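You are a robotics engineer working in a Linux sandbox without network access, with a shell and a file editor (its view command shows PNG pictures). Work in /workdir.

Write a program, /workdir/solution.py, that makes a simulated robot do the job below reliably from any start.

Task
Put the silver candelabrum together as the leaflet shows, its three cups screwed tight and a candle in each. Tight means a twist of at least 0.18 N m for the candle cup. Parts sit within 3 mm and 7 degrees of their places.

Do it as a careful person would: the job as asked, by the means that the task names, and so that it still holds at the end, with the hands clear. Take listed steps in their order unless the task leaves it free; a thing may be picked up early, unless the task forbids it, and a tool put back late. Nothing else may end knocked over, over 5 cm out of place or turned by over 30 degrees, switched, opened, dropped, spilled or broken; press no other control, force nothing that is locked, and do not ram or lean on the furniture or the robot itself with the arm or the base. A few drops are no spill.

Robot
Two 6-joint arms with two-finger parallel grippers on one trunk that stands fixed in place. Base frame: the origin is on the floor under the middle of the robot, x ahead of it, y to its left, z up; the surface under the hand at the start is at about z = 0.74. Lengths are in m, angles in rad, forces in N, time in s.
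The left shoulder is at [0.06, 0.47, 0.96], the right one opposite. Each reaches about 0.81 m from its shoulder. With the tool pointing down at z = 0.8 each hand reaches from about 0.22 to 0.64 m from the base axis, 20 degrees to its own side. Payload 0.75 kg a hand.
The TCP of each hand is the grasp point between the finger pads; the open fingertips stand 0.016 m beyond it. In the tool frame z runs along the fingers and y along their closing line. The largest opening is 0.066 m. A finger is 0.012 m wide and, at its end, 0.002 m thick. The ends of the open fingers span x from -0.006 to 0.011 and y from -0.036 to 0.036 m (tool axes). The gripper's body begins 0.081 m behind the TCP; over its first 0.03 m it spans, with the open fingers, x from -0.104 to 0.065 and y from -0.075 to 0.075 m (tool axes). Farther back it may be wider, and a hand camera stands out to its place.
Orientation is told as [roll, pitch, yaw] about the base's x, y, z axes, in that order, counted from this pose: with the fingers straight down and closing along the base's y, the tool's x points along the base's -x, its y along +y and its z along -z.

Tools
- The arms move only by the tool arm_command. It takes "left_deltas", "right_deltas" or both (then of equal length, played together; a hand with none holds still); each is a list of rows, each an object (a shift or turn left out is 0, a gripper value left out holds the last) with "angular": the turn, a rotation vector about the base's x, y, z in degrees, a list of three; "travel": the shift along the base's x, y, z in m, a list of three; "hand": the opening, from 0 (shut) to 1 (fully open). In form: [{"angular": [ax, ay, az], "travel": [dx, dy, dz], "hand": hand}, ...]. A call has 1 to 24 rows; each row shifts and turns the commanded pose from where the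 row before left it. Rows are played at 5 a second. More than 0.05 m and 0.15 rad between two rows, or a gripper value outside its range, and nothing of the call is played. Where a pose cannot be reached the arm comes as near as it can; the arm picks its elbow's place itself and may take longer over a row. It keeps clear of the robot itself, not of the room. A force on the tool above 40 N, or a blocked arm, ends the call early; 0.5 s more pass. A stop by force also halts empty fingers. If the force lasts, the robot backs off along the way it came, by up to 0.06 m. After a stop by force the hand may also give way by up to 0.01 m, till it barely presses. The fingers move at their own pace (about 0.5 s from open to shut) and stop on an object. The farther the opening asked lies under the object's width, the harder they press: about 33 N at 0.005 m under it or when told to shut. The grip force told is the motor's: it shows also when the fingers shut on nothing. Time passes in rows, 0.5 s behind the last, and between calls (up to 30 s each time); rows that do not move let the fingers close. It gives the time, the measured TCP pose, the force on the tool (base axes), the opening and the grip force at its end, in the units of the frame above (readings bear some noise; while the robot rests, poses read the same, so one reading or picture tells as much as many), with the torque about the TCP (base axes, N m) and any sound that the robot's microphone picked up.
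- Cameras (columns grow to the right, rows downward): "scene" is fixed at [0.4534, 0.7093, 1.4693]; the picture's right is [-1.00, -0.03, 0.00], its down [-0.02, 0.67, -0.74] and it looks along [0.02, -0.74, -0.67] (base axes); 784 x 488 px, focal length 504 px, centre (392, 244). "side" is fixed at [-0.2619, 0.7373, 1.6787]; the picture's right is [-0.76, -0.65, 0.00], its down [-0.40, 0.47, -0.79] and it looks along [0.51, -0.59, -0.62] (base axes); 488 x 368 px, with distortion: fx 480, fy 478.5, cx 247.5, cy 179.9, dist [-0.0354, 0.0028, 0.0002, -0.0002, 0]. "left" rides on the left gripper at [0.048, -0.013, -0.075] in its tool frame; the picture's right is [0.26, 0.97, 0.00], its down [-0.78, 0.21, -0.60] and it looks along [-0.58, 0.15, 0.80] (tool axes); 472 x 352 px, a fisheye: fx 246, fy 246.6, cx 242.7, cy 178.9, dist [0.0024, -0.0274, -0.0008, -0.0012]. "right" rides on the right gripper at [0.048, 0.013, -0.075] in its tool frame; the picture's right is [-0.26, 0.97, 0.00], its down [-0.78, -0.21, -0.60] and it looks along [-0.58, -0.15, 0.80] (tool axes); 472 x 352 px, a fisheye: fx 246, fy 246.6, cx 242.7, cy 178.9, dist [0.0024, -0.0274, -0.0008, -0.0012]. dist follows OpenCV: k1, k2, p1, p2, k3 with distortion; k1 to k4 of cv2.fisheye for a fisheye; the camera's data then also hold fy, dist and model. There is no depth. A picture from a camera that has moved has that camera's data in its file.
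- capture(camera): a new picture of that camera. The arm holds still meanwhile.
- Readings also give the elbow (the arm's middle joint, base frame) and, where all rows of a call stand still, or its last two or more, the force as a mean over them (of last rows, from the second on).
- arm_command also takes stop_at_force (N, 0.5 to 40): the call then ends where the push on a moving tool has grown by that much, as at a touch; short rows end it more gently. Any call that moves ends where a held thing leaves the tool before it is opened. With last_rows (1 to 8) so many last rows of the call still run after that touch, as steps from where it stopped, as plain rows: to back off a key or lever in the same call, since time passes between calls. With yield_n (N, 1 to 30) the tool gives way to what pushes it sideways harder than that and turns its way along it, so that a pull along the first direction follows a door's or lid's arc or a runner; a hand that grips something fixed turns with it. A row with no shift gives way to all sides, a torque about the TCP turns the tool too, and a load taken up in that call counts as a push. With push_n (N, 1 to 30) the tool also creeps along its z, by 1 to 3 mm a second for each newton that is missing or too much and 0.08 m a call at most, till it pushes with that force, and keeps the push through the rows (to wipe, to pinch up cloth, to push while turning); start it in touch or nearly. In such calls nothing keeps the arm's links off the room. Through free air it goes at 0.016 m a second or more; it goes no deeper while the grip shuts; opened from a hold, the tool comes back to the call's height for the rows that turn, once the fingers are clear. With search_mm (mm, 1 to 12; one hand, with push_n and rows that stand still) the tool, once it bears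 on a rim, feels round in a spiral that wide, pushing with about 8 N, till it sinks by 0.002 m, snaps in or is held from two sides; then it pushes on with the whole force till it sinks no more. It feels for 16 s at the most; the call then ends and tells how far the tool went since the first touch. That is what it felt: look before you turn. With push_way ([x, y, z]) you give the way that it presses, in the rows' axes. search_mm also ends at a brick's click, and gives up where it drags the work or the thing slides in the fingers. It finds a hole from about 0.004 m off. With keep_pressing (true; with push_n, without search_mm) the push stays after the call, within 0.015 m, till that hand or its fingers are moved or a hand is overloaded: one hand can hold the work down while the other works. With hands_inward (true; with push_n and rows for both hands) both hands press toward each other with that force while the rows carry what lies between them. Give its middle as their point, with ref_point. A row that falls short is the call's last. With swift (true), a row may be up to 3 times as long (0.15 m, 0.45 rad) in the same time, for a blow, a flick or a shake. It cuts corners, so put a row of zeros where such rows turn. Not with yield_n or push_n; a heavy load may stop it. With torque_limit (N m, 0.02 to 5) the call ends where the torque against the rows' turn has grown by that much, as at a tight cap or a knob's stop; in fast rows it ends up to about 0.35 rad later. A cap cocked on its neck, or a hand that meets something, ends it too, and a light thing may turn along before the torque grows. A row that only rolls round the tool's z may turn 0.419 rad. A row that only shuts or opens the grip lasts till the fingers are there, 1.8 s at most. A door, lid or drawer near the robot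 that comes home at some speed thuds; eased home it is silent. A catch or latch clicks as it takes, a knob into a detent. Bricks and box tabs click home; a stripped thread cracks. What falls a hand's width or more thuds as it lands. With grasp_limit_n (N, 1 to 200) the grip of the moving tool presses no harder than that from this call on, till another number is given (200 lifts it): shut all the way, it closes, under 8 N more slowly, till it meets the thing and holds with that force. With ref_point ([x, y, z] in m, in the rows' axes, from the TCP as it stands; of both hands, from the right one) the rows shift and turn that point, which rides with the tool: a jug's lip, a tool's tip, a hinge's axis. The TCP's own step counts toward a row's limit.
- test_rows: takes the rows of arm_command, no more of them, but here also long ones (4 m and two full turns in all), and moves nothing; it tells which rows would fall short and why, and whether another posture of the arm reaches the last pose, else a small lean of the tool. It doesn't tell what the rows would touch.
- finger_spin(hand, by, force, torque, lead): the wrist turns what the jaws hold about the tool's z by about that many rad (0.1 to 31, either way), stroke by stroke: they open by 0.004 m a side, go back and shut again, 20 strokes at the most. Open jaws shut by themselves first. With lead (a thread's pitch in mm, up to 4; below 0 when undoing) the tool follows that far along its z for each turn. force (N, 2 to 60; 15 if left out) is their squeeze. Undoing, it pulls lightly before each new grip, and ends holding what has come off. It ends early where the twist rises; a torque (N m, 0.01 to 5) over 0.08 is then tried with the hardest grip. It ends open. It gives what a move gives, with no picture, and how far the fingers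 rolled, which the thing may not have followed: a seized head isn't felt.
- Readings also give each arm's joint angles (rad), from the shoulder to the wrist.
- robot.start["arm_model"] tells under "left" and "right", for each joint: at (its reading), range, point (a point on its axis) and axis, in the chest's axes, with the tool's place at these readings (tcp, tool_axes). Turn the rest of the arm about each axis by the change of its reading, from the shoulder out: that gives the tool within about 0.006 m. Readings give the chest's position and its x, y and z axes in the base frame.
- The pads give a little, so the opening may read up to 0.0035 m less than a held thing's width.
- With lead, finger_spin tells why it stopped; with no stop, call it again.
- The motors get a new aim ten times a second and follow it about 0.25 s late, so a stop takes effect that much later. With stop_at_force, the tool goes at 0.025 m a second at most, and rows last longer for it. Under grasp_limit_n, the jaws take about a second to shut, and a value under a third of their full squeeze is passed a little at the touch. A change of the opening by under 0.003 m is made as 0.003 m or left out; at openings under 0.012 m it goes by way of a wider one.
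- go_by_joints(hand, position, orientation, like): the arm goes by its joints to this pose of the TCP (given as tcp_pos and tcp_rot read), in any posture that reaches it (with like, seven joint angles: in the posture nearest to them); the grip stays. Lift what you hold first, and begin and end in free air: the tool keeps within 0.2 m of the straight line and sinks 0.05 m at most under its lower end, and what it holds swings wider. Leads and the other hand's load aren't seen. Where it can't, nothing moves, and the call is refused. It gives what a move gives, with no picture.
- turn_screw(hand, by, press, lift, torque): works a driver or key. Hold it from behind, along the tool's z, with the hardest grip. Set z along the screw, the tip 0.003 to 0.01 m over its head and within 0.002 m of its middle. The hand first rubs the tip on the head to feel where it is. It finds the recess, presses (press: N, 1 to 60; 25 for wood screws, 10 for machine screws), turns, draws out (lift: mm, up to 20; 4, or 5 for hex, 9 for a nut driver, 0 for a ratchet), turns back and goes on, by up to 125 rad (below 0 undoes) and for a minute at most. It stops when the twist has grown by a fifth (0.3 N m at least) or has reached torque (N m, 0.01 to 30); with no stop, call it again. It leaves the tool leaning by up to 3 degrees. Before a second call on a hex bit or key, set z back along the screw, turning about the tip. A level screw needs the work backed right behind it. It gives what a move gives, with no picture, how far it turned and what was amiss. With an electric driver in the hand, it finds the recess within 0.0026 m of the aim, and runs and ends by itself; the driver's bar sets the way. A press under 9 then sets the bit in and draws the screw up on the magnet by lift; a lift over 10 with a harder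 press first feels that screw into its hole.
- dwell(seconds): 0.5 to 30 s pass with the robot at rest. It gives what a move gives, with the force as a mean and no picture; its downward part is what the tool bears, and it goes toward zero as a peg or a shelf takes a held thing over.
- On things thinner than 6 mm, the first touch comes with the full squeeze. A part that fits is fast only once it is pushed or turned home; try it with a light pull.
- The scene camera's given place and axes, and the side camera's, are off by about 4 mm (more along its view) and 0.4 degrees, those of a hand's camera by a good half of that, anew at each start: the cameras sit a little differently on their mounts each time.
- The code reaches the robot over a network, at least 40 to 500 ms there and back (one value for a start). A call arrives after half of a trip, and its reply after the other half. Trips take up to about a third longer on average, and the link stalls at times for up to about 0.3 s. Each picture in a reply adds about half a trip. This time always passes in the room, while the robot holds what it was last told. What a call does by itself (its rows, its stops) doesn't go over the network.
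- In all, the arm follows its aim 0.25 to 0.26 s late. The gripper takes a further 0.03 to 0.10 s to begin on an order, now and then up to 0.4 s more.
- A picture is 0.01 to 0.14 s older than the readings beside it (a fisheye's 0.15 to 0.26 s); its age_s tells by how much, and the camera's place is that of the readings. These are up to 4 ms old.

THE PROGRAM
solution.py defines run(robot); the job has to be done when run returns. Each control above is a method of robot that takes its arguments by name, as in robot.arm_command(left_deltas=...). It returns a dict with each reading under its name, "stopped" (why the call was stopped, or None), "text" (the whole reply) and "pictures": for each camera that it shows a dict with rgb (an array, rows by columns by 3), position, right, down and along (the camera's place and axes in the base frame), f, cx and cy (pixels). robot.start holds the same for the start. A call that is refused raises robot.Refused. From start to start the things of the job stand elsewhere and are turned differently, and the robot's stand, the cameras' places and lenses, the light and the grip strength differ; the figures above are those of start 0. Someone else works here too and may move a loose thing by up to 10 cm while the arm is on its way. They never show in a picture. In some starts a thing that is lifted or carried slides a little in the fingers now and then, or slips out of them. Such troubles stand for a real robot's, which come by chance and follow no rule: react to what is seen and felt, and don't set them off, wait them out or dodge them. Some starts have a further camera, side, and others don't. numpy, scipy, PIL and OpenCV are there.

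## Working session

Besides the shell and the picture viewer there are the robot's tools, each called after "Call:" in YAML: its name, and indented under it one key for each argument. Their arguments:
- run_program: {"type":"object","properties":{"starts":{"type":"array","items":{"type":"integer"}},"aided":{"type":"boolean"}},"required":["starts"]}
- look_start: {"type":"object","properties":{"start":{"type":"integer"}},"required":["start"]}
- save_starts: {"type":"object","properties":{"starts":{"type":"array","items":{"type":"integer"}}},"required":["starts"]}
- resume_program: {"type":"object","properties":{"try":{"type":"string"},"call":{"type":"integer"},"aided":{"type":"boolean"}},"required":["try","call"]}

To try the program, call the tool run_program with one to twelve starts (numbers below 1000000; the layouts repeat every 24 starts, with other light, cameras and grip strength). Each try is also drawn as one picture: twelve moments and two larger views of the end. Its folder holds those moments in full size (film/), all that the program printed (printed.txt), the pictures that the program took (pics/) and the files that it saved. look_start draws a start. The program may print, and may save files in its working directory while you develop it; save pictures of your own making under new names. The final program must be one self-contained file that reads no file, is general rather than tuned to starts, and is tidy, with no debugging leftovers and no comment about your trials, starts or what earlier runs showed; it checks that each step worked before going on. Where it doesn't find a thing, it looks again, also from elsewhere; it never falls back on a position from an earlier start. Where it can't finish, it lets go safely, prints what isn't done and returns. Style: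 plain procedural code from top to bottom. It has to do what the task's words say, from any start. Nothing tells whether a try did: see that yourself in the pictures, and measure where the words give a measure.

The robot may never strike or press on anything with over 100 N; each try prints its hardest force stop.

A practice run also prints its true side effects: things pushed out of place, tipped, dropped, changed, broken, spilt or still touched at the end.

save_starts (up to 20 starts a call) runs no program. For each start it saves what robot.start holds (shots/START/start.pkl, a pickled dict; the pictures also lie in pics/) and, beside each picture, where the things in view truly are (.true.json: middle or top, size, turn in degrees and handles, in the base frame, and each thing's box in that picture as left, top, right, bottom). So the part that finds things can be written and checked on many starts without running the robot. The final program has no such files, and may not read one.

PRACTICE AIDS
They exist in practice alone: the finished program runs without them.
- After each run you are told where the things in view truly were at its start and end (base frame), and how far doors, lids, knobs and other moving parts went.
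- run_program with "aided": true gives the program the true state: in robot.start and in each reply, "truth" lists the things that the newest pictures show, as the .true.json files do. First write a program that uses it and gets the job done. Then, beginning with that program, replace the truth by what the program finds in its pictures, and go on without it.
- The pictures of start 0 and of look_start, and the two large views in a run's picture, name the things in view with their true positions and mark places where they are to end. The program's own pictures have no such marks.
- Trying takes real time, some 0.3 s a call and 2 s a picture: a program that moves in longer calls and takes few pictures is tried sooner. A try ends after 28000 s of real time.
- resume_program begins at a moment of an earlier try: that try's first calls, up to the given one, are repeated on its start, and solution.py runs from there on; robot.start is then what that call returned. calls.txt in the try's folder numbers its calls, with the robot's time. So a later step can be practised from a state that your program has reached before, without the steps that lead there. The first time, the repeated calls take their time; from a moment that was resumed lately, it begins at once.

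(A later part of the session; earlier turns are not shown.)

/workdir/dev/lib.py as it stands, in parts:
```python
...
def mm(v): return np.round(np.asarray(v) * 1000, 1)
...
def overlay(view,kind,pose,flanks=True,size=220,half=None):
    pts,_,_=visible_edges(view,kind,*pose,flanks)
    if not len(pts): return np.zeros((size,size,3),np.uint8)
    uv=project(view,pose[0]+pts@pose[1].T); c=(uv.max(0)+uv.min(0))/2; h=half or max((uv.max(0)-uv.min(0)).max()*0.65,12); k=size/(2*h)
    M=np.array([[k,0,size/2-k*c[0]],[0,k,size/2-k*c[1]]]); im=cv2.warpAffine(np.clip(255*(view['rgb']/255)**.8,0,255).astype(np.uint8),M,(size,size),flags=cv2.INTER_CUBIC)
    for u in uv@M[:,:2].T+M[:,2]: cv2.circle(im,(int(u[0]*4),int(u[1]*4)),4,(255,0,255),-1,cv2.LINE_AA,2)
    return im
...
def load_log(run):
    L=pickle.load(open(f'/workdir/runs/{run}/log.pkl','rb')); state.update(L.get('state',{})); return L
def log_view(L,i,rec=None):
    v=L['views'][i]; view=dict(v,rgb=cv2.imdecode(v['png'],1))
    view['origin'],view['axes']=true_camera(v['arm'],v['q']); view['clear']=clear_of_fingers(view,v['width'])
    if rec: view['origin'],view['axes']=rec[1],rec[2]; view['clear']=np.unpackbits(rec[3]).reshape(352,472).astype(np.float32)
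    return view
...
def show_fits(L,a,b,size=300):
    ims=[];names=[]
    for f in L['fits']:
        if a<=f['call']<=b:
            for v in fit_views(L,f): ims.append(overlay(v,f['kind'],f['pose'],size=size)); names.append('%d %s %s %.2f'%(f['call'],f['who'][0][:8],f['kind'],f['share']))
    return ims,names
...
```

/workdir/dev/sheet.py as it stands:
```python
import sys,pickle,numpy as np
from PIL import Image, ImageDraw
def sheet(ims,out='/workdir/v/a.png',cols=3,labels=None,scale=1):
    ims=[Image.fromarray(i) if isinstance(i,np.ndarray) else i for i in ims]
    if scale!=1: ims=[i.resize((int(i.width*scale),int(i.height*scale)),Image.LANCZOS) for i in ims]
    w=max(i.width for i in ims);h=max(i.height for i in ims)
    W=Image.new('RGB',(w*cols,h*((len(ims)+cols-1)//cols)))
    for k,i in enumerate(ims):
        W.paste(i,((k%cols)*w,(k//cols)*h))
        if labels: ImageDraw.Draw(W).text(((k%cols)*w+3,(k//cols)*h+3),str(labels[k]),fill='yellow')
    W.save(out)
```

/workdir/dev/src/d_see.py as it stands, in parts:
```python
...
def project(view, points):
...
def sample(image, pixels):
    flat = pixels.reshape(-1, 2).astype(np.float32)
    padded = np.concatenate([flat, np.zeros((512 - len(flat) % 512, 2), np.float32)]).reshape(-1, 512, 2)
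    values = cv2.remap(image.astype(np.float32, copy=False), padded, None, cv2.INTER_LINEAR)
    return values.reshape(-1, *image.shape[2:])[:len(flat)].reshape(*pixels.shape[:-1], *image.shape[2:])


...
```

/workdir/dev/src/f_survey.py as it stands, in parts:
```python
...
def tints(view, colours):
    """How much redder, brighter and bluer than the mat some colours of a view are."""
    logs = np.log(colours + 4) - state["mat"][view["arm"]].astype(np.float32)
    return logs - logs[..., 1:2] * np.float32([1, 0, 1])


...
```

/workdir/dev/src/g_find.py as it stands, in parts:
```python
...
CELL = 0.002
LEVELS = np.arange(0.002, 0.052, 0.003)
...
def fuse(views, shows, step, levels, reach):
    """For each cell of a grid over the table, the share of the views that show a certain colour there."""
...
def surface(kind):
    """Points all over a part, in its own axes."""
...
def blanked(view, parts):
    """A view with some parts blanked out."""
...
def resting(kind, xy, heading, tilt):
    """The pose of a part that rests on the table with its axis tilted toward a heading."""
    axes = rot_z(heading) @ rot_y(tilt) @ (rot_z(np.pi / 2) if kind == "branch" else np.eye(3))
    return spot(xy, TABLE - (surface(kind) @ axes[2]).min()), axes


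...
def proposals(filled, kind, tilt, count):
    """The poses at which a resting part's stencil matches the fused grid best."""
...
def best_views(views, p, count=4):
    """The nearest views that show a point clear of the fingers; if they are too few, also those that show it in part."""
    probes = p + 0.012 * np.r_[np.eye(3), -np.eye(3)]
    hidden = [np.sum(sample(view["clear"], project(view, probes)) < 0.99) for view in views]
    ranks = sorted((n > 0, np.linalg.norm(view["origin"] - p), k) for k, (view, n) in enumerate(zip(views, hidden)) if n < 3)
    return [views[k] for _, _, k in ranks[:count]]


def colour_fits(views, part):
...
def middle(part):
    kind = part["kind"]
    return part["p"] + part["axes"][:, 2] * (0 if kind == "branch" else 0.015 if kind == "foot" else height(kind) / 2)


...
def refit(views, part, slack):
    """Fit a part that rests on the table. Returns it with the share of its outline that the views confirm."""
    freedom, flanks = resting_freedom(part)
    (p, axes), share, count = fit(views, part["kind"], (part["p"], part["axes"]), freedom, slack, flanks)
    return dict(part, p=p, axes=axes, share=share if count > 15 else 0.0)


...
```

Call:
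run_program:
  starts: [79,83,75,63,64,68]

```text
start 79: the program ran to its end; ended at 2217 s after 1255 calls; force stops 0; side effects: none; picture: runs/030_start79/film.png
truly, at the start (base frame, m): candelabrum foot middle [0.406, 0.159, 0.822], turned -179.0 degrees; reel collar middle [0.361, 0.273, 0.748], turned -110.0 degrees; fluted stem middle [0.428, 0.371, 0.764], turned -80.0 degrees; gilt knop middle [0.51, 0.411, 0.749], turned -110.0 degrees; silver branch middle [0.668, 0.282, 0.753], turned -84.0 degrees; plain riser middle [0.559, 0.132, 0.753], turned -104.0 degrees; drip pan middle [0.354, -0.292, 0.745], turned -93.0 degrees; gilt nozzle middle [0.684, -0.314, 0.751], turned -114.0 degrees; red candle middle [0.471, -0.231, 0.779], turned -36.0 degrees; drip pan middle [0.302, -0.147, 0.745], turned -90.0 degrees; gilt nozzle middle [0.633, -0.05, 0.751], turned 121.0 degrees; red candle middle [0.54, -0.105, 0.779], turned -160.0 degrees; drip pan middle [0.458, -0.085, 0.745], turned -5.0 degrees; gilt nozzle middle [0.387, -0.197, 0.751], turned -178.0 degrees; red candle middle [0.522, -0.219, 0.779], turned 125.0 degrees; candle cup middle [0.533, -0.041, 0.758], turned -116.0 degrees
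truly, at the end (base frame, m): candelabrum foot middle [0.379, -0.037, 0.822], turned -163.0 degrees; reel collar middle [0.379, -0.037, 0.774], turned 82.0 degrees; fluted stem middle [0.38, -0.037, 0.806], turned 101.0 degrees; gilt knop middle [0.38, -0.037, 0.839], turned -98.0 degrees; silver branch middle [0.38, -0.036, 0.856], turned -80.0 degrees; plain riser middle [0.379, -0.036, 0.879], turned -105.0 degrees; drip pan middle [0.38, -0.036, 0.897], turned -155.0 degrees; gilt nozzle middle [0.379, -0.037, 0.925], turned -152.0 degrees; red candle middle [0.362, 0.063, 0.924], turned -98.0 degrees; drip pan middle [0.362, 0.061, 0.875], turned -168.0 degrees; gilt nozzle middle [0.362, 0.062, 0.903], turned 110.0 degrees; red candle middle [0.378, -0.037, 0.946], turned -98.0 degrees; drip pan middle [0.396, -0.134, 0.875], turned 131.0 degrees; gilt nozzle middle [0.397, -0.134, 0.903], turned -9.0 degrees; red candle middle [0.397, -0.134, 0.924], turned -56.0 degrees; candle cup middle [0.362, 0.062, 0.89], turned -143.0 degrees
Starting over: stopped in row 24 (left hand): the held thing left the tool; the commanded pose is now the measured one
Starting over: stopped in row 19 (left hand): the held thing left the tool; the commanded pose is now the measured one
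Starting over: the branch isn't where it was slid to
Starting over: the cup isn't on its thread

start 83: the program ran to its end; ended at 2256 s after 1031 calls; force stops 0; side effects: none; picture: runs/030_start83/film.png
truly, at the start (base frame, m): candelabrum foot middle [0.386, -0.041, 0.822], turned 109.0 degrees; reel collar middle [0.364, 0.205, 0.748], turned -127.0 degrees; fluted stem middle [0.542, 0.066, 0.764], turned 166.0 degrees; gilt knop middle [0.323, 0.092, 0.749], turned -177.0 degrees; silver branch middle [0.542, 0.268, 0.753], turned -122.0 degrees; plain riser middle [0.34, 0.353, 0.753], turned -155.0 degrees; drip pan middle [0.51, -0.23, 0.745], turned 57.0 degrees; gilt nozzle middle [0.309, -0.423, 0.751], turned -127.0 degrees; red candle middle [0.715, -0.336, 0.779], turned -65.0 degrees; drip pan middle [0.306, -0.342, 0.745], turned 10.0 degrees; gilt nozzle middle [0.515, -0.329, 0.751], turned -6.0 degrees; red candle middle [0.525, -0.489, 0.779], turned -115.0 degrees; drip pan middle [0.331, -0.54, 0.745], turned 48.0 degrees; gilt nozzle middle [0.418, -0.22, 0.751], turned -156.0 degrees; red candle middle [0.636, -0.223, 0.779], turned -13.0 degrees; candle cup middle [0.518, -0.142, 0.758], turned -179.0 degrees
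truly, at the end (base frame, m): candelabrum foot middle [0.361, -0.087, 0.822], turned 110.0 degrees; reel collar middle [0.361, -0.087, 0.774], turned -20.0 degrees; fluted stem middle [0.361, -0.087, 0.806], turned 132.0 degrees; gilt knop middle [0.362, -0.087, 0.839], turned -113.0 degrees; silver branch middle [0.362, -0.087, 0.856], turned 148.0 degrees; plain riser middle [0.361, -0.087, 0.879], turned 68.0 degrees; drip pan middle [0.277, -0.034, 0.875], turned -62.0 degrees; gilt nozzle middle [0.447, -0.14, 0.903], turned -179.0 degrees; red candle middle [0.361, -0.087, 0.946], turned 25.0 degrees; drip pan middle [0.447, -0.14, 0.875], turned -81.0 degrees; gilt nozzle middle [0.277, -0.033, 0.903], turned -20.0 degrees; red candle middle [0.277, -0.033, 0.924], turned -160.0 degrees; drip pan middle [0.362, -0.087, 0.897], turned 180.0 degrees; gilt nozzle middle [0.361, -0.087, 0.925], turned 56.0 degrees; red candle middle [0.447, -0.14, 0.924], turned 18.0 degrees; candle cup middle [0.446, -0.14, 0.89], turned -103.0 degrees
Starting over: the pan isn't where it was
Starting over: the cup has slipped from the fingers

start 75: the program ran to its end; ended at 1114 s after 554 calls; force stops 0; side effects: pot ring old is still touched; picture: runs/030_start75/film.png
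truly, at the start (base frame, m): candelabrum foot middle [0.442, 0.041, 0.822], turned 8.0 degrees; reel collar middle [0.611, 0.033, 0.748], turned 125.0 degrees; fluted stem middle [0.335, 0.156, 0.764], turned -141.0 degrees; gilt knop middle [0.328, 0.011, 0.749], turned -47.0 degrees; silver branch middle [0.589, 0.224, 0.753], turned -113.0 degrees; plain riser middle [0.342, 0.418, 0.753], turned -151.0 degrees; drip pan middle [0.537, -0.403, 0.745], turned -121.0 degrees; gilt nozzle middle [0.44, -0.076, 0.751], turned 4.0 degrees; red candle middle [0.591, -0.138, 0.779], turned 60.0 degrees; drip pan middle [0.488, -0.237, 0.745], turned -88.0 degrees; gilt nozzle middle [0.412, -0.16, 0.751], turned -152.0 degrees; red candle middle [0.619, -0.026, 0.779], turned 26.0 degrees; drip pan middle [0.357, -0.418, 0.745], turned -134.0 degrees; gilt nozzle middle [0.58, -0.196, 0.751], turned -92.0 degrees; red candle middle [0.392, -0.335, 0.779], turned -50.0 degrees; candle cup middle [0.648, -0.098, 0.758], turned 134.0 degrees
truly, at the end (base frame, m): candelabrum foot middle [0.4, -0.067, 0.822], turned 11.0 degrees; reel collar middle [0.4, -0.067, 0.774], turned 49.0 degrees; fluted stem middle [0.401, -0.067, 0.806], turned -21.0 degrees; gilt knop middle [0.328, 0.011, 0.749], turned -47.0 degrees; silver branch middle [0.589, 0.224, 0.753], turned -113.0 degrees; plain riser middle [0.342, 0.418, 0.753], turned -151.0 degrees; drip pan middle [0.537, -0.403, 0.745], turned -121.0 degrees; gilt nozzle middle [0.495, -0.327, 0.751], turned 34.0 degrees; red candle middle [0.464, -0.477, 0.779], turned 166.0 degrees; drip pan middle [0.488, -0.237, 0.745], turned -88.0 degrees; gilt nozzle middle [0.575, -0.506, 0.751], turned 13.0 degrees; red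 candle middle [0.619, -0.026, 0.779], turned 26.0 degrees; drip pan middle [0.357, -0.418, 0.745], turned -134.0 degrees; gilt nozzle middle [0.58, -0.196, 0.751], turned -92.0 degrees; red candle middle [0.392, -0.335, 0.779], turned -50.0 degrees; candle cup middle [0.452, 0.092, 0.758], turned 148.0 degrees
Starting over: the fingers didn't get the knop
Starting over: the fingers didn't get the knop
Starting over: the fingers didn't get the knop
Starting over: the knop isn't where it was
Starting over: the fingers didn't get the knop
CRASH

start 63: the program ran to its end; ended at 2482 s after 1277 calls; force stops 0; side effects: none; picture: runs/030_start63/film.png
truly, at the start (base frame, m): candelabrum foot middle [0.453, -0.035, 0.822], turned 14.0 degrees; reel collar middle [0.462, 0.137, 0.748], turned 42.0 degrees; fluted stem middle [0.309, 0.371, 0.764], turned 85.0 degrees; gilt knop middle [0.535, 0.119, 0.749], turned -130.0 degrees; silver branch middle [0.623, 0.365, 0.753], turned 76.0 degrees; plain riser middle [0.399, 0.126, 0.753], turned -34.0 degrees; drip pan middle [0.318, -0.129, 0.745], turned 167.0 degrees; gilt nozzle middle [0.443, -0.206, 0.751], turned -89.0 degrees; red candle middle [0.494, -0.378, 0.779], turned -178.0 degrees; drip pan middle [0.437, -0.284, 0.745], turned 174.0 degrees; gilt nozzle middle [0.535, -0.148, 0.751], turned 88.0 degrees; red candle middle [0.658, 0.026, 0.779], turned -98.0 degrees; drip pan middle [0.654, -0.169, 0.745], turned -166.0 degrees; gilt nozzle middle [0.51, -0.286, 0.751], turned -125.0 degrees; red candle middle [0.607, -0.101, 0.779], turned 125.0 degrees; candle cup middle [0.586, 0.021, 0.758], turned 26.0 degrees
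truly, at the end (base frame, m): candelabrum foot middle [0.365, -0.081, 0.822], turned 10.0 degrees; reel collar middle [0.365, -0.081, 0.774], turned 68.0 degrees; fluted stem middle [0.366, -0.082, 0.806], turned 174.0 degrees; gilt knop middle [0.366, -0.081, 0.839], turned -129.0 degrees; silver branch middle [0.365, -0.082, 0.856], turned 168.0 degrees; plain riser middle [0.38, -0.172, 0.751], turned -158.0 degrees; drip pan middle [0.268, -0.061, 0.875], turned -72.0 degrees; gilt nozzle middle [0.365, -0.082, 0.925], turned -15.0 degrees; red candle middle [0.266, -0.06, 0.924], turned -42.0 degrees; drip pan middle [0.365, -0.082, 0.871], turned -66.0 degrees; gilt nozzle middle [0.463, -0.103, 0.903], turned 104.0 degrees; red candle middle [0.365, -0.083, 0.946], turned -173.0 degrees; drip pan middle [0.463, -0.103, 0.875], turned -89.0 degrees; gilt nozzle middle [0.267, -0.06, 0.903], turned -109.0 degrees; red candle middle [0.463, -0.102, 0.924], turned 140.0 degrees; candle cup middle [0.267, -0.061, 0.89], turned -73.0 degrees
Starting over: the pan isn't to be seen on its seat
Starting over: the place for the cup isn't where it was
Starting over: the place for the candle isn't where it was

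start 64: the program ran to its end; ended at 1389 s after 789 calls; force stops 0; side effects: none; picture: runs/030_start64/film.png
truly, at the start (base frame, m): candelabrum foot middle [0.45, -0.038, 0.822], turned 167.0 degrees; reel collar middle [0.313, 0.063, 0.748], turned -165.0 degrees; fluted stem middle [0.576, -0.032, 0.764], turned 92.0 degrees; gilt knop middle [0.445, 0.211, 0.749], turned 58.0 degrees; silver branch middle [0.624, 0.322, 0.753], turned 119.0 degrees; plain riser middle [0.381, 0.079, 0.753], turned 9.0 degrees; drip pan middle [0.378, -0.4, 0.745], turned 131.0 degrees; gilt nozzle middle [0.551, 0.112, 0.751], turned -165.0 degrees; red candle middle [0.488, -0.346, 0.779], turned -92.0 degrees; drip pan middle [0.321, -0.251, 0.745], turned -84.0 degrees; gilt nozzle middle [0.326, -0.045, 0.751], turned 44.0 degrees; red candle middle [0.328, -0.501, 0.779], turned 74.0 degrees; drip pan middle [0.491, -0.46, 0.745], turned -88.0 degrees; gilt nozzle middle [0.671, -0.329, 0.751], turned 32.0 degrees; red candle middle [0.521, -0.239, 0.779], turned -165.0 degrees; candle cup middle [0.418, -0.159, 0.758], turned -59.0 degrees
truly, at the end (base frame, m): candelabrum foot middle [0.359, -0.085, 0.822], turned 158.0 degrees; reel collar middle [0.359, -0.084, 0.774], turned 94.0 degrees; fluted stem middle [0.359, -0.084, 0.806], turned 176.0 degrees; gilt knop middle [0.359, -0.085, 0.839], turned -73.0 degrees; silver branch middle [0.359, -0.084, 0.856], turned 114.0 degrees; plain riser middle [0.359, -0.084, 0.879], turned 64.0 degrees; drip pan middle [0.319, 0.007, 0.875], turned -103.0 degrees; gilt nozzle middle [0.32, 0.007, 0.903], turned 164.0 degrees; red candle middle [0.398, -0.177, 0.924], turned -153.0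 degrees; drip pan middle [0.4, -0.175, 0.875], turned 99.0 degrees; gilt nozzle middle [0.398, -0.176, 0.903], turned -121.0 degrees; red candle middle [0.32, 0.007, 0.924], turned -121.0 degrees; drip pan middle [0.359, -0.085, 0.897], turned 55.0 degrees; gilt nozzle middle [0.359, -0.085, 0.925], turned 111.0 degrees; red candle middle [0.359, -0.086, 0.946], turned 164.0 degrees; candle cup middle [0.399, -0.176, 0.89], turned 150.0 degrees

start 68: the program ran to its end; ended at 1875 s after 925 calls; force stops 0; side effects: none; picture: runs/030_start68/film.png
truly, at the start (base frame, m): candelabrum foot middle [0.456, 0.029, 0.822], turned -85.0 degrees; reel collar middle [0.606, 0.125, 0.748], turned 87.0 degrees; fluted stem middle [0.31, 0.123, 0.764], turned 74.0 degrees; gilt knop middle [0.327, 0.227, 0.749], turned 38.0 degrees; silver branch middle [0.617, 0.258, 0.753], turned 49.0 degrees; plain riser middle [0.443, 0.346, 0.753], turned 58.0 degrees; drip pan middle [0.593, -0.401, 0.745], turned 27.0 degrees; gilt nozzle middle [0.595, -0.031, 0.751], turned 45.0 degrees; red candle middle [0.37, -0.346, 0.779], turned -133.0 degrees; drip pan middle [0.385, -0.164, 0.745], turned 77.0 degrees; gilt nozzle middle [0.357, -0.414, 0.751], turned -127.0 degrees; red candle middle [0.356, -0.054, 0.779], turned 136.0 degrees; drip pan middle [0.477, -0.331, 0.745], turned 82.0 degrees; gilt nozzle middle [0.718, -0.337, 0.751], turned 28.0 degrees; red candle middle [0.511, -0.152, 0.779], turned 114.0 degrees; candle cup middle [0.508, -0.099, 0.758], turned -50.0 degrees
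truly, at the end (base frame, m): candelabrum foot middle [0.365, -0.048, 0.822], turned -74.0 degrees; reel collar middle [0.365, -0.048, 0.774], turned 66.0 degrees; fluted stem middle [0.365, -0.048, 0.806], turned -2.0 degrees; gilt knop middle [0.365, -0.048, 0.839], turned 165.0 degrees; silver branch middle [0.365, -0.048, 0.856], turned -42.0 degrees; plain riser middle [0.365, -0.048, 0.879], turned 160.0 degrees; drip pan middle [0.438, -0.115, 0.875], turned 139.0 degrees; gilt nozzle middle [0.291, 0.02, 0.903], turned 0.0 degrees; red candle middle [0.439, -0.115, 0.924], turned 122.0 degrees; drip pan middle [0.291, 0.02, 0.875], turned -53.0 degrees; gilt nozzle middle [0.439, -0.115, 0.903], turned -157.0 degrees; red candle middle [0.366, -0.049, 0.946], turned 76.0 degrees; drip pan middle [0.365, -0.048, 0.897], turned 13.0 degrees; gilt nozzle middle [0.365, -0.048, 0.925], turned 102.0 degrees; red candle middle [0.292, 0.02, 0.924], turned 40.0 degrees; candle cup middle [0.365, -0.048, 0.912], turned 97.0 degrees
Starting over: the cup has slipped from the fingers
```

```bash
cd /workdir; cat dev/brief.sh; sort -k2 -n /tmp/mon.txt | tail -1; bash dev/brief.sh 030_start75 170 | tail -60
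```

```text
#!/bin/bash
# brief.sh RUN [width]: the log without the routine lines
grep -v "^ *File\|^    [a-z~^r]\|^ *[~^]\|^$" /workdir/runs/$1/out.txt | grep -v "slid -\?[0-9]\|CKPT\|calibrate" | cut -c1-${2:-120}
01:40:46 3478 506 541/18 539/17 539/18 538/16 536/19 510/16 14/0 14/0 14/0 14/0 14/0 
 309.0  158    hold [0.6 0.2 0.1] 0.2 0.46
 314.3  162    down [ 0.4  1.  -0.6]
 318.5  165 take collar [609.9  28.9 740. ] left ('full', 45) 2.6
 338.8  170    there [ 0.4 -0.   0.1] 0.93
 343.3  173    down [ 0.5  0.3 -0.1]
 345.0  174    gripped 0.0345 32.7
 362.4  182    hold [ 0.5  0.4 -0.1] 0.1 0.57
 362.4  182    sight (-2, 4) rod [-0.  -0.7  0.4] 0.48
 366.6  185    down [-0.1 -0.1  1.1]
 369.0  186    feel 0.0 [-0.3 -0.7 -8.2]
 370.5  187    feel 0.0 [  0.2  -0.2 -12.9]
 384.3  196    seated [-0.2 -0.4  0.1] 0.8
 387.5  197 take stem [334.5 152.  739.7] left ('full', 35) 1.7
 391.9  199    there [-0.3 -0.3  0.2] 0.62
 396.3  202    down [ 0.2 -0.6 -0. ]
 397.5  203    gripped 0.0389 32.7
 411.5  210    hold [ 0.7 -0.  -1.2] 0.3 0.39
 411.5  210    sight (-3, 3) rod [-0.1 -0.   0.6] 0.44
 415.5  213    down [0.1 0.  0.3]
 417.8  214    feel 0.0 [ 0.4 -0.5 -7.2]
 419.4  215    feel 0.0 [  0.1   0.1 -12.6]
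 432.5  224    seated [ 1.5 -0.2  0.1] 0.7
 435.0  225 take knop [ 492.8 -564.4  740. ] right ('full', 0) 0.3
 446.3  229    there [ 2. -2. -0.] 0.48
 450.5  232    down [-0.4 -0.1  0.3]
 451.7  233    gripped 0.0202 32.6
 451.7  233 MISHAP Traceback (most recent call last):
RuntimeError: the fingers didn't get the knop
 577.8  307 found [('cup', [584.2, -275.7], 1.0, 0.85), ('cup', [450.4, 88.4], 1.0, 0.75), ('riser', [342.2, 413.8], 1.0, 0.82), ('candle', [460.6, -480.5], 1.0, 0.83), (
 577.8  307 take knop [ 491.3 -564.1  739.9] right ('full', 20) 0.5
 612.2  309    there [ 1.5 -4.6 -0. ] 0.39
 617.2  313    down [-0.1 -0.1  1.2]
 618.6  314    gripped 0.0196 33.6
 618.6  314 MISHAP Traceback (most recent call last):
RuntimeError: the fingers didn't get the knop
 745.3  388 found [('riser', [342.1, 413.7], 1.0, 0.85), ('cup', [584.2, -276.1], 1.0, 0.81), ('cup', [450.3, 88.3], 1.0, 0.74), ('candle', [460.4, -480.7], 1.0, 0.84), (
 745.3  388 take knop [ 489.5 -564.   739.9] right ('full', 35) 0.6
 779.7  390    there [-0.2 -5.8 -0. ] 0.43
 785.3  395    down [-0.1 -0.4  1.1]
 786.5  396    gripped 0.0202 32.6
 786.5  396 MISHAP Traceback (most recent call last):
RuntimeError: the fingers didn't get the knop
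 912.8  470 found [('cup', [450.4, 88.3], 1.0, 0.77), ('riser', [342.3, 414.1], 1.0, 0.84), ('cup', [584.4, -275.7], 1.0, 0.81), ('nozzle', [492.0, -331.4], 1.0, 0.84), (
 912.8  470 take knop [ 655.5 -607.8  756.4] right ('lying', -65) 3.3
 947.0  472    there [-4.1 -0.5  0.1] 0.21
 947.0  472 MISHAP Traceback (most recent call last):
RuntimeError: the knop isn't where it was
1072.1  546 found [('cup', [584.3, -276.0], 1.0, 0.85), ('cup', [450.4, 88.1], 1.0, 0.78), ('riser', [342.0, 413.8], 1.0, 0.83), ('nozzle', [577.8, -200.2], 1.0, 0.81), (
1072.1  546 take knop [ 487.6 -563.6  739.9] right ('full', 45) 0.7
1106.9  548    there [ 1.6 -8.4  0. ] 0.36
1112.8  553    down [0.4 0.3 0.3]
1114.1  554    gripped 0.0196 32.8
1114.1  554 MISHAP Traceback (most recent call last):
RuntimeError: the fingers didn't get the knop
1114.1  554 Traceback (most recent call last):
RuntimeError: the fingers didn't get the knop
During handling of the above exception, another exception occurred:
Traceback (most recent call last):
KeyboardInterrupt
1114.1  554 END 2 set() cpu 217
```

```bash
cd /workdir; grep -m1 found runs/030_start75/out.txt; grep calibrate runs/030_start75/out.txt; cat > /tmp/v4.py <<'EOF'
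exec(open('/workdir/dev/lib.py').read())
L=load_log('030_start75')
V=[log_view(L,i) for i in range(32)]
c=L['ckpt'][min(L['ckpt'])]; foot=c['foot']
B=[blanked(v,[foot]) for v in V]
ims=[];names=[]
for name,xy in (('true',(0.328,0.007)),('false',(0.4928,-0.5644))):
    p,axes=resting('knop',xy,0,0); part={'kind':'knop','p':p,'axes':axes}; near=best_views(B,middle(part))
    part=refit(near,refit(near,part,.005),.003)
    pts=part["p"] + surface(part["kind"])[::37] @ part["axes"].T; pts = pts[pts[:, 2] > np.median(pts[:, 2])]
    print(name,mm(part['p']),part['share'],colour_fits(near,part),np.median(np.concatenate([tints(v, sample(v["rgb"], project(v, pts))) for v in near]), axis=0))
    for v in near: ims.append(overlay(v,'knop',(part['p'],part['axes']),size=260,half=40)); names.append(name)
G=fuse(B,not_mat,CELL,LEVELS,0.33)[0]
for m,(p,a) in proposals(G,'knop',0,24): print(round(float(m),2),mm(p)[:2],end='; ')
sheet(ims,labels=names,cols=4)
EOF
python /tmp/v4.py
```

```text
 128.7   76 found [('cup', [646.2, -102.3], 1.0, 0.8), ('collar', [609.9, 28.9], 1.0, 0.81), ('cup', [584.1, -275.4], 1.0, 0.81), ('riser', [342.0, 413.9], 1.0, 0.86), ('nozzle', [577.7, -200.2], 1.0, 0.8), ('nozzle', [438.7, -80.1], 1.0, 0.77), ('nozzle', [410.4, -163.4], 1.0, 0.76), ('candle', [617.2, -30.9], 1.0, 0.83), ('candle', [389.4, -339.2], 1.0, 0.83), ('candle', [589.5, -142.5], 1.0, 0.7), ('pan', [353.8, -421.4], 1.0, 0.48), ('pan', [485.6, -240.8], 1.0, 0.43), ('cup', [336.1, -317.2], 1.0, 0.62), ('pan', [533.5, -408.4], 1.0, 0.38), ('stem', [334.5, 152.0], 1.0, 0.53), ('branch', [586.9, 220.4], 0.03, 0.42), ('knop', [492.8, -564.4], 1.0, 0.37), ('foot', [440.9, 36.8], 1.0, 0.6)]
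 128.7   76 calibrate 1543 [0.6 1.  1.7] 0.56
 128.7   76 calibrate 2191 [0.5 0.8 1.3] 0.61
 128.7   76 calibrate 3326 [0.5 0.8 1.4] 0.63
 128.7   76 calibrate 3409 [0.5 0.8 1.3] 0.64
true [326.6   7.9 739.9] 0.7525786641678968 True [ 0.2619 -0.0246 -0.3893]
false [ 492.9 -564.4  739.9] 0.37916437410535403 True [ 0.1051 -0.0581 -0.0519]
0.73 [342. 414.]; 0.68 [ 390. -340.]; 0.68 [610.  28.]; 0.67 [ 648. -614.]; 0.66 [ 568. -616.]; 0.64 [ 490. -566.]; 0.63 [614. -32.]; 0.59 [ 588. -144.]; 0.59 [ 486. -634.]; 0.55 [658. -98.]; 0.51 [586. 220.]; 0.51 [ 646. -658.]; 0.5 [434. -86.]; 0.5 [ 568. -630.]; 0.5 [ 648. -628.]; 0.5 [ 570. -644.]; 0.5 [ 648. -644.]; 0.49 [562. 578.]; 0.49 [ 412. -638.]; 0.49 [ 592. -282.]; 0.48 [326.   8.]; 0.48 [ 570. -660.]; 0.46 [ 632. -326.]; 0.46 [394. 544.]; 
```

View /workdir/v/a.png

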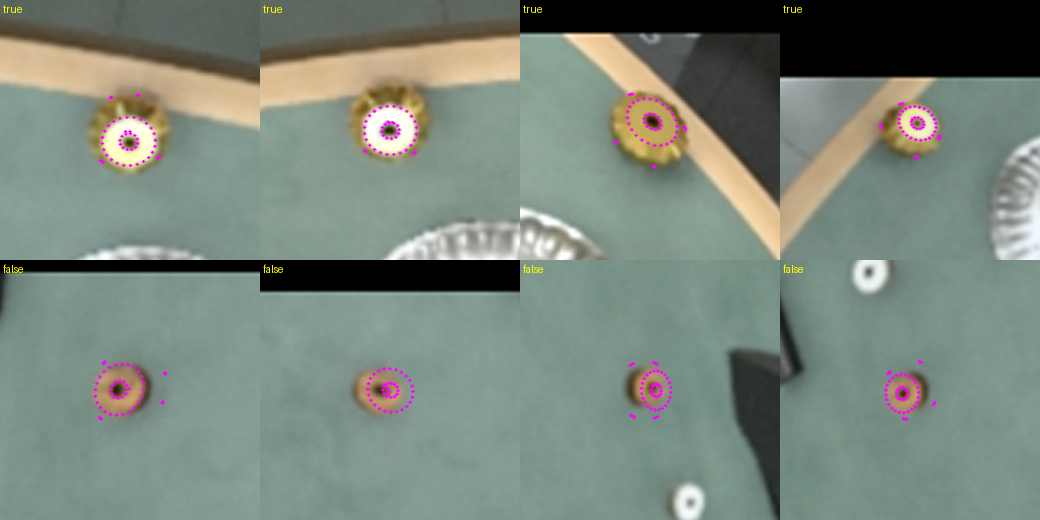

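```bash
cd /workdir; python - <<'EOF'
import re,glob,collections,numpy as np
S=collections.defaultdict(list)
for f in sorted(glob.glob('runs/0[23][0-9]_*/out.txt')):
    if int(f[5:8])<24: continue
    for l in open(f):
        if ' found ' in l:
            for k,xy,z,s in re.findall(r"\('(\w+)', \[([^\]]*)\], ([-\d.]+), ([\d.]+)\)",l): S[k,abs(float(z))>0.97 or k=='branch'].append(float(s))
for k in sorted(S): print(k,len(S[k]),np.sort(S[k])[:12],np.median(S[k]))
EOF
bash dev/brief.sh 030_start63 150 | grep -v "down \|there \|gripped\|hold \|snug\|stroke\|feel 0.0" | sed -n '1,200p' | cut -c1-130 | awk '/take riser/{f=1} f' | head -70
```

```text
('branch', True) 43 [0.34 0.35 0.37 0.38 0.38 0.38 0.38 0.38 0.39 0.39 0.39 0.39] 0.42
('candle', False) 5 [0.41 0.45 0.45 0.72 0.81] 0.45
('candle', True) 213 [0.6  0.67 0.68 0.68 0.69 0.69 0.7  0.7  0.71 0.71 0.71 0.71] 0.79
('collar', True) 32 [0.68 0.7  0.72 0.73 0.75 0.75 0.75 0.76 0.76 0.76 0.77 0.78] 0.79
('cup', True) 173 [0.48 0.48 0.48 0.54 0.59 0.59 0.59 0.6  0.6  0.61 0.61 0.61] 0.75
('foot', True) 74 [0.39 0.4  0.41 0.41 0.41 0.42 0.43 0.43 0.43 0.44 0.44 0.44] 0.535
('knop', False) 1 [0.34] 0.34
('knop', True) 36 [0.35 0.36 0.37 0.38 0.41 0.42 0.43 0.45 0.61 0.63 0.67 0.71] 0.8
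('nozzle', True) 207 [0.62 0.63 0.64 0.64 0.65 0.65 0.66 0.66 0.66 0.66 0.66 0.67] 0.77
('pan', True) 140 [0.35 0.36 0.36 0.37 0.37 0.38 0.39 0.39 0.39 0.39 0.39 0.39] 0.49
('riser', True) 43 [0.73 0.75 0.76 0.77 0.78 0.8  0.81 0.81 0.82 0.82 0.82 0.82] 0.84
('stem', True) 33 [0.46 0.51 0.53 0.53 0.54 0.55 0.55 0.56 0.56 0.56 0.58 0.59] 0.61
 640.1  320 take riser [396.8 128.3 740. ] left ('full', 35) 0.2
 665.0  334    sight (-3, 3) rod [ 1.3 -0.1 -0.1] 0.51
 693.3  349    seated [2.9 0.9 0.1] 0.27
 694.9  350 take pan [ 434.6 -283.3  739.6] right ('full', 0) 0.7
 731.6  369    sight (-3, 3) riser [-1.3  0.1  0.1] 0.29
 748.3  382    seated [-1.1 -4.3 -0.7] 0.16
 755.2  386    seated [ 1.4 -4.1 -0.2] 0.09
 755.2  386 MISHAP Traceback (most recent call last):
RuntimeError: the pan isn't to be seen on its seat
 888.4  459 found [('cup', [538.9, -500.1], 1.0, 0.79), ('nozzle', [454.3, -482.9], 1.0, 0.82), ('nozzle', [507.6, -285.0], 1.0, 0
 888.4  459    seated [ 0.4 -1.2 -0.6] 0.07
1029.2  527 found [('cup', [339.8, -250.0], 1.0, 0.8), ('nozzle', [454.2, -482.9], 1.0, 0.82), ('cup', [329.8, 89.4], 1.0, 0.68), 
1029.2  527    seated [ 4.7  0.1 -0.6] 0.11
1177.5  595 found [('cup', [339.8, -249.8], 1.0, 0.78), ('nozzle', [532.1, -146.8], 1.0, 0.83), ('nozzle', [453.9, -483.1], 1.0, 0
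1177.5  595    seated [ 4.6  0.2 -0.4] 0.1
1177.5  595 take pan [ 651.6 -167.7  739.4] right ('full', 35) 2.3
1235.6  611    sight (-3, 3) seat [0.4 0.4 0.4] 0.5
1248.4  619    seated [ 1.9 -0.6 -5.7] 0.36
1248.4  619 take pan [ 592.9 -420.8  740. ] right ('full', 0) 0.7
1275.5  634    sight (-3, 3) seat [ 1.6 -0.6 10.2] 0.42
1293.2  646    seated [0.9 1.7 1.4] 0.57
1293.2  646 take cup [ 339.8 -249.8  740. ] right ('full', 0) 0.6
1321.1  659    sight (-3, 3) pan [-0.   0.1  0.1] 0.18
1321.1  659 MISHAP Traceback (most recent call last):
RuntimeError: the place for the cup isn't where it was
1474.0  742    pans [0.54 0.32 0.15]
1474.0  742 found [('cup', [340.8, -249.5], 1.0, 0.81), ('cup', [539.0, -499.8], 1.0, 0.76), ('nozzle', [454.2, -482.6], 1.0, 0.81
1474.0  742 take cup [ 539.  -499.8  740.2] right ('full', 0) 0.1
1523.1  757    sight (-3, 3) pan [-0.1 -0.  -0.1] 0.18
1533.8  765    rim [ 0.8 -1.2 -3.6]
1547.6  771    started [-0.  -0.4 -1.9] 0.11 0.0315
1633.9  816 right 14 {'torque_limit': 0.09} stopped in row 12 (right hand): the torque grew by the amount asked; the commanded pos
1645.0  827    seated [-1.5  1.9  1. ] 0.61
1654.9  833    pans [0.55 0.25 0.08]
1654.9  833    heading [-13.5 -13.5] 0.48
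1654.9  833 take cup [ 340.8 -249.5  740.3] right ('full', 0) 2.6
1680.0  846    sight (-3, 3) pan [ 1.6 -0.3  0.2] 0.52
1691.8  855    rim [ 0.4  0.1 -3.2]
1707.6  863    started [-0.4 -1.2 -4.3] 0.05 0.0315
1791.6  907 right 14 {'torque_limit': 0.09} stopped in row 14 (right hand): the torque grew by the amount asked; the commanded pos
1800.1  915    seated [ 1.8  1.6 -0.5] 0.35
1801.8  916 take cup [329.8  89.1 740.7] left ('full', 0) 0.1
1833.1  931    sight (-3, 3) pan [2.5 8.3 0. ] 0.38
1845.3  941    rim [-0.6 -0.3 -7. ]
1859.7  946    started [-3.6  1.3 -2.3] 0.01 0.0315
1954.6  991 left 14 {'torque_limit': 0.09} stopped in row 14 (left hand): the torque grew by the amount asked; the commanded pose 
1963.2  999    seated [-2.  -5.8 -0.4] 0.53
1964.7 1000 take nozzle [ 454.2 -482.6  739.7] right ('full', 20) 0.2
2004.9 1017    sight (-3, 3) cup [1.2 2.9 0.7] 0.67
2021.7 1030    seated [ 0.1  0.2 -0.1] 0.77
2021.7 1030 take nozzle [ 532.3 -146.8  739.7] right ('full', 35) 2.0
2050.6 1045    sight (-3, 3) cup [0.1 1.5 0.8] 0.73
2067.1 1057    seated [ 0.3  1.1 -0.3] 0.75
2067.1 1057 take nozzle [ 507.6 -284.8  739.7] right ('full', 0) 0.2
2094.2 1072    sight (-3, 3) cup [-0.5 -0.3  0.3] 0.4
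2108.3 1082    seated [-0.5 -0.9  0.2] 0.51
2108.3 1082 take candle [656.1  28.1 740.3] left ('tips', 60) 6.2
2150.6 1102    sight (-2, 2) nozzle [0. 0. 0.] 0.0
2150.6 1102 MISHAP Traceback (most recent call last):
RuntimeError: the place for the candle isn't where it was
2308.1 1187    pans [0.43 0.28 0.11]
2308.1 1187 found [('candle', [604.3, -99.8], 1.0, 0.82), ('candle', [490.9, -376.9], 1.0, 0.78), ('candle', [659.0, 27.4], 1.0, 0
2308.1 1187 take candle [659.   27.4 739.9] left ('tips', 55) 7.0
2353.8 1204    sight (-2, 2) nozzle [ 2.9  1.6 -0. ] 0.17
2372.0 1217    seated [ 1.3 -0.8 -0.4] 0.84
2373.5 1218 take candle [604.3 -99.8 740.4] right ('full', 45) 0.9
2406.2 1233    sight (-3, 3) nozzle [0.6 0.3 0.5] 0.53
2420.9 1242    pressed -4.0
2425.2 1245    seated [ 0.  -0.5  0.6] 0.59
2427.0 1246 take candle [ 490.9 -376.9  739.9] right ('full', 0) 0.2
```

```bash
cd /workdir; grep -v CKPT runs/030_start63/out.txt | awk '$2>=318 && $2<=350' | cut -c1-140; cat > /tmp/v5.py <<'EOF'
exec(open('/workdir/dev/lib.py').read())
L=load_log('030_start63')
ims,names=show_fits(L,334,382,size=260)
sheet(ims[:12],labels=names[:12],cols=4)
EOF
python /tmp/v5.py
```

```text
 640.1  320    heading [-30.  -12.8] 0.5
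 640.1  320 take riser [396.8 128.3 740. ] left ('full', 35) 0.2
 644.5  322    there [ 0.8 -0.2 -0. ] 0.94
 650.2  326    down [ 0.1  0.7 -1.9]
 651.5  327    gripped 0.0199 32.8
 665.0  334    hold [-1.   0.4 -0.5] 0.2 0.55
 665.0  334    sight (-3, 3) rod [ 1.3 -0.1 -0.1] 0.51
 671.8  339    down [0.2 0.1 0. ]
 674.1  340    feel 0.0 [ 0.5 -1.4 -1.9]
 677.8  341    feel 0.0016 [ 1.2  0.6 -3.9]
 680.0  342    feel 0.0 [ 1.7 -1.2 -5.5]
 683.7  343    feel 0.0016 [ 0.4  1.2 -8.6]
 685.6  344    slid 23.2 8.8 [ 2.2 -2.9]
 687.7  345    slid 20.0 3.2 [ 3.  -4.6]
 689.9  346    slid 18.7 0.0 [ 4.5 -5.5]
 693.3  349    seated [2.9 0.9 0.1] 0.27
 694.9  350 take pan [ 434.6 -283.3  739.6] right ('full', 0) 0.7
```

View /workdir/v/a.png

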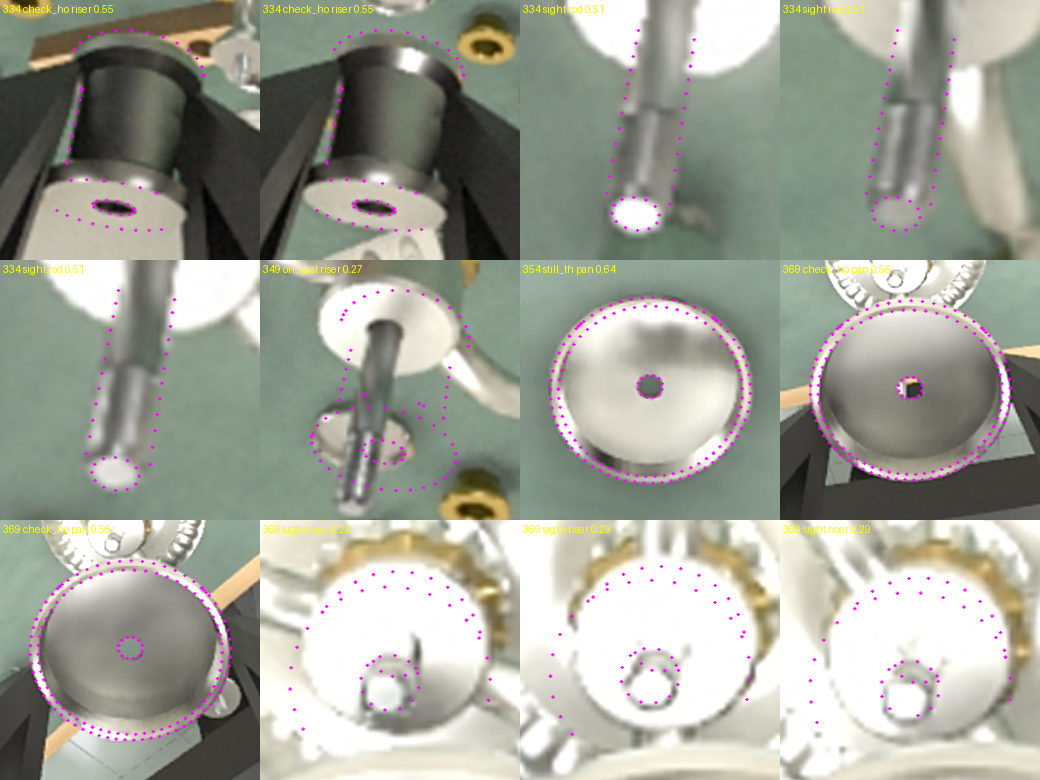

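```bash
cd /workdir; cat > dev/stat2.py <<'EOF'
import re,glob,collections,numpy as np,sys
S=collections.defaultdict(list); B=collections.defaultdict(list); G=collections.defaultdict(list); F=collections.defaultdict(list); T=collections.defaultdict(list)
lo=int(sys.argv[1]) if len(sys.argv)>1 else 24
for f in sorted(glob.glob('runs/0[2-9][0-9]_*/out.txt')):
    if int(f[5:8])<lo: continue
    tag=f[6:8]+'.'+f.split('start')[1].split('/')[0]; kind=None; sl=[]; fe=[]; first=True
    for l in open(f):
        w=l.split()
        if len(w)<3: continue
        if w[2]=='take': kind=w[3]; sl=[]; fe=[]; first=True; grip=re.search(r"\('(\w+)', (-?\d+)",l).groups()
        if w[2]=='there': T[kind].append((float(w[-1]),tag+':'+w[1]))
        if w[2]=='feel': fe.append(float(w[3]))
        if w[2]=='slid' and w[3]!='to': sl.append(float(w[3])-float(w[4]))
        if w[2]=='sight': G[kind+'<'+w[5]].append((float(w[-1]),tag+':'+w[1]))
        if w[2]=='seated' and first:
            first=False; S[kind].append((float(w[-1]),tag+':'+w[1]))
            if sl: B[kind].append((-round(max(sl),1),tag+':'+w[1]))
            F[kind].append(max(fe+[0]))
for name,D in (('there',T),('seated',S),('sight',G),('blocked',B)):
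    print(name)
    for k in D:
        v=sorted(D[k]); print('  ',k,len(v),'med',v[len(v)//2][0],' '.join('%s(%s)'%x if i<4 else str(x[0]) for i,x in enumerate(v[:9])))
for k in F: print(k,dict(collections.Counter(F[k])))
EOF
python dev/stat2.py
```

```text
Traceback (most recent call last):
  File "/workdir/dev/stat2.py", line 10, in <module>
    if w[2]=='take': kind=w[3]; sl=[]; fe=[]; first=True; grip=re.search(r"\('(\w+)', (-?\d+)",l).groups()
                                                               ^^^^^^^^^^^^^^^^^^^^^^^^^^^^^^^^^^^^^^^^^
AttributeError: 'NoneType' object has no attribute 'groups'
```

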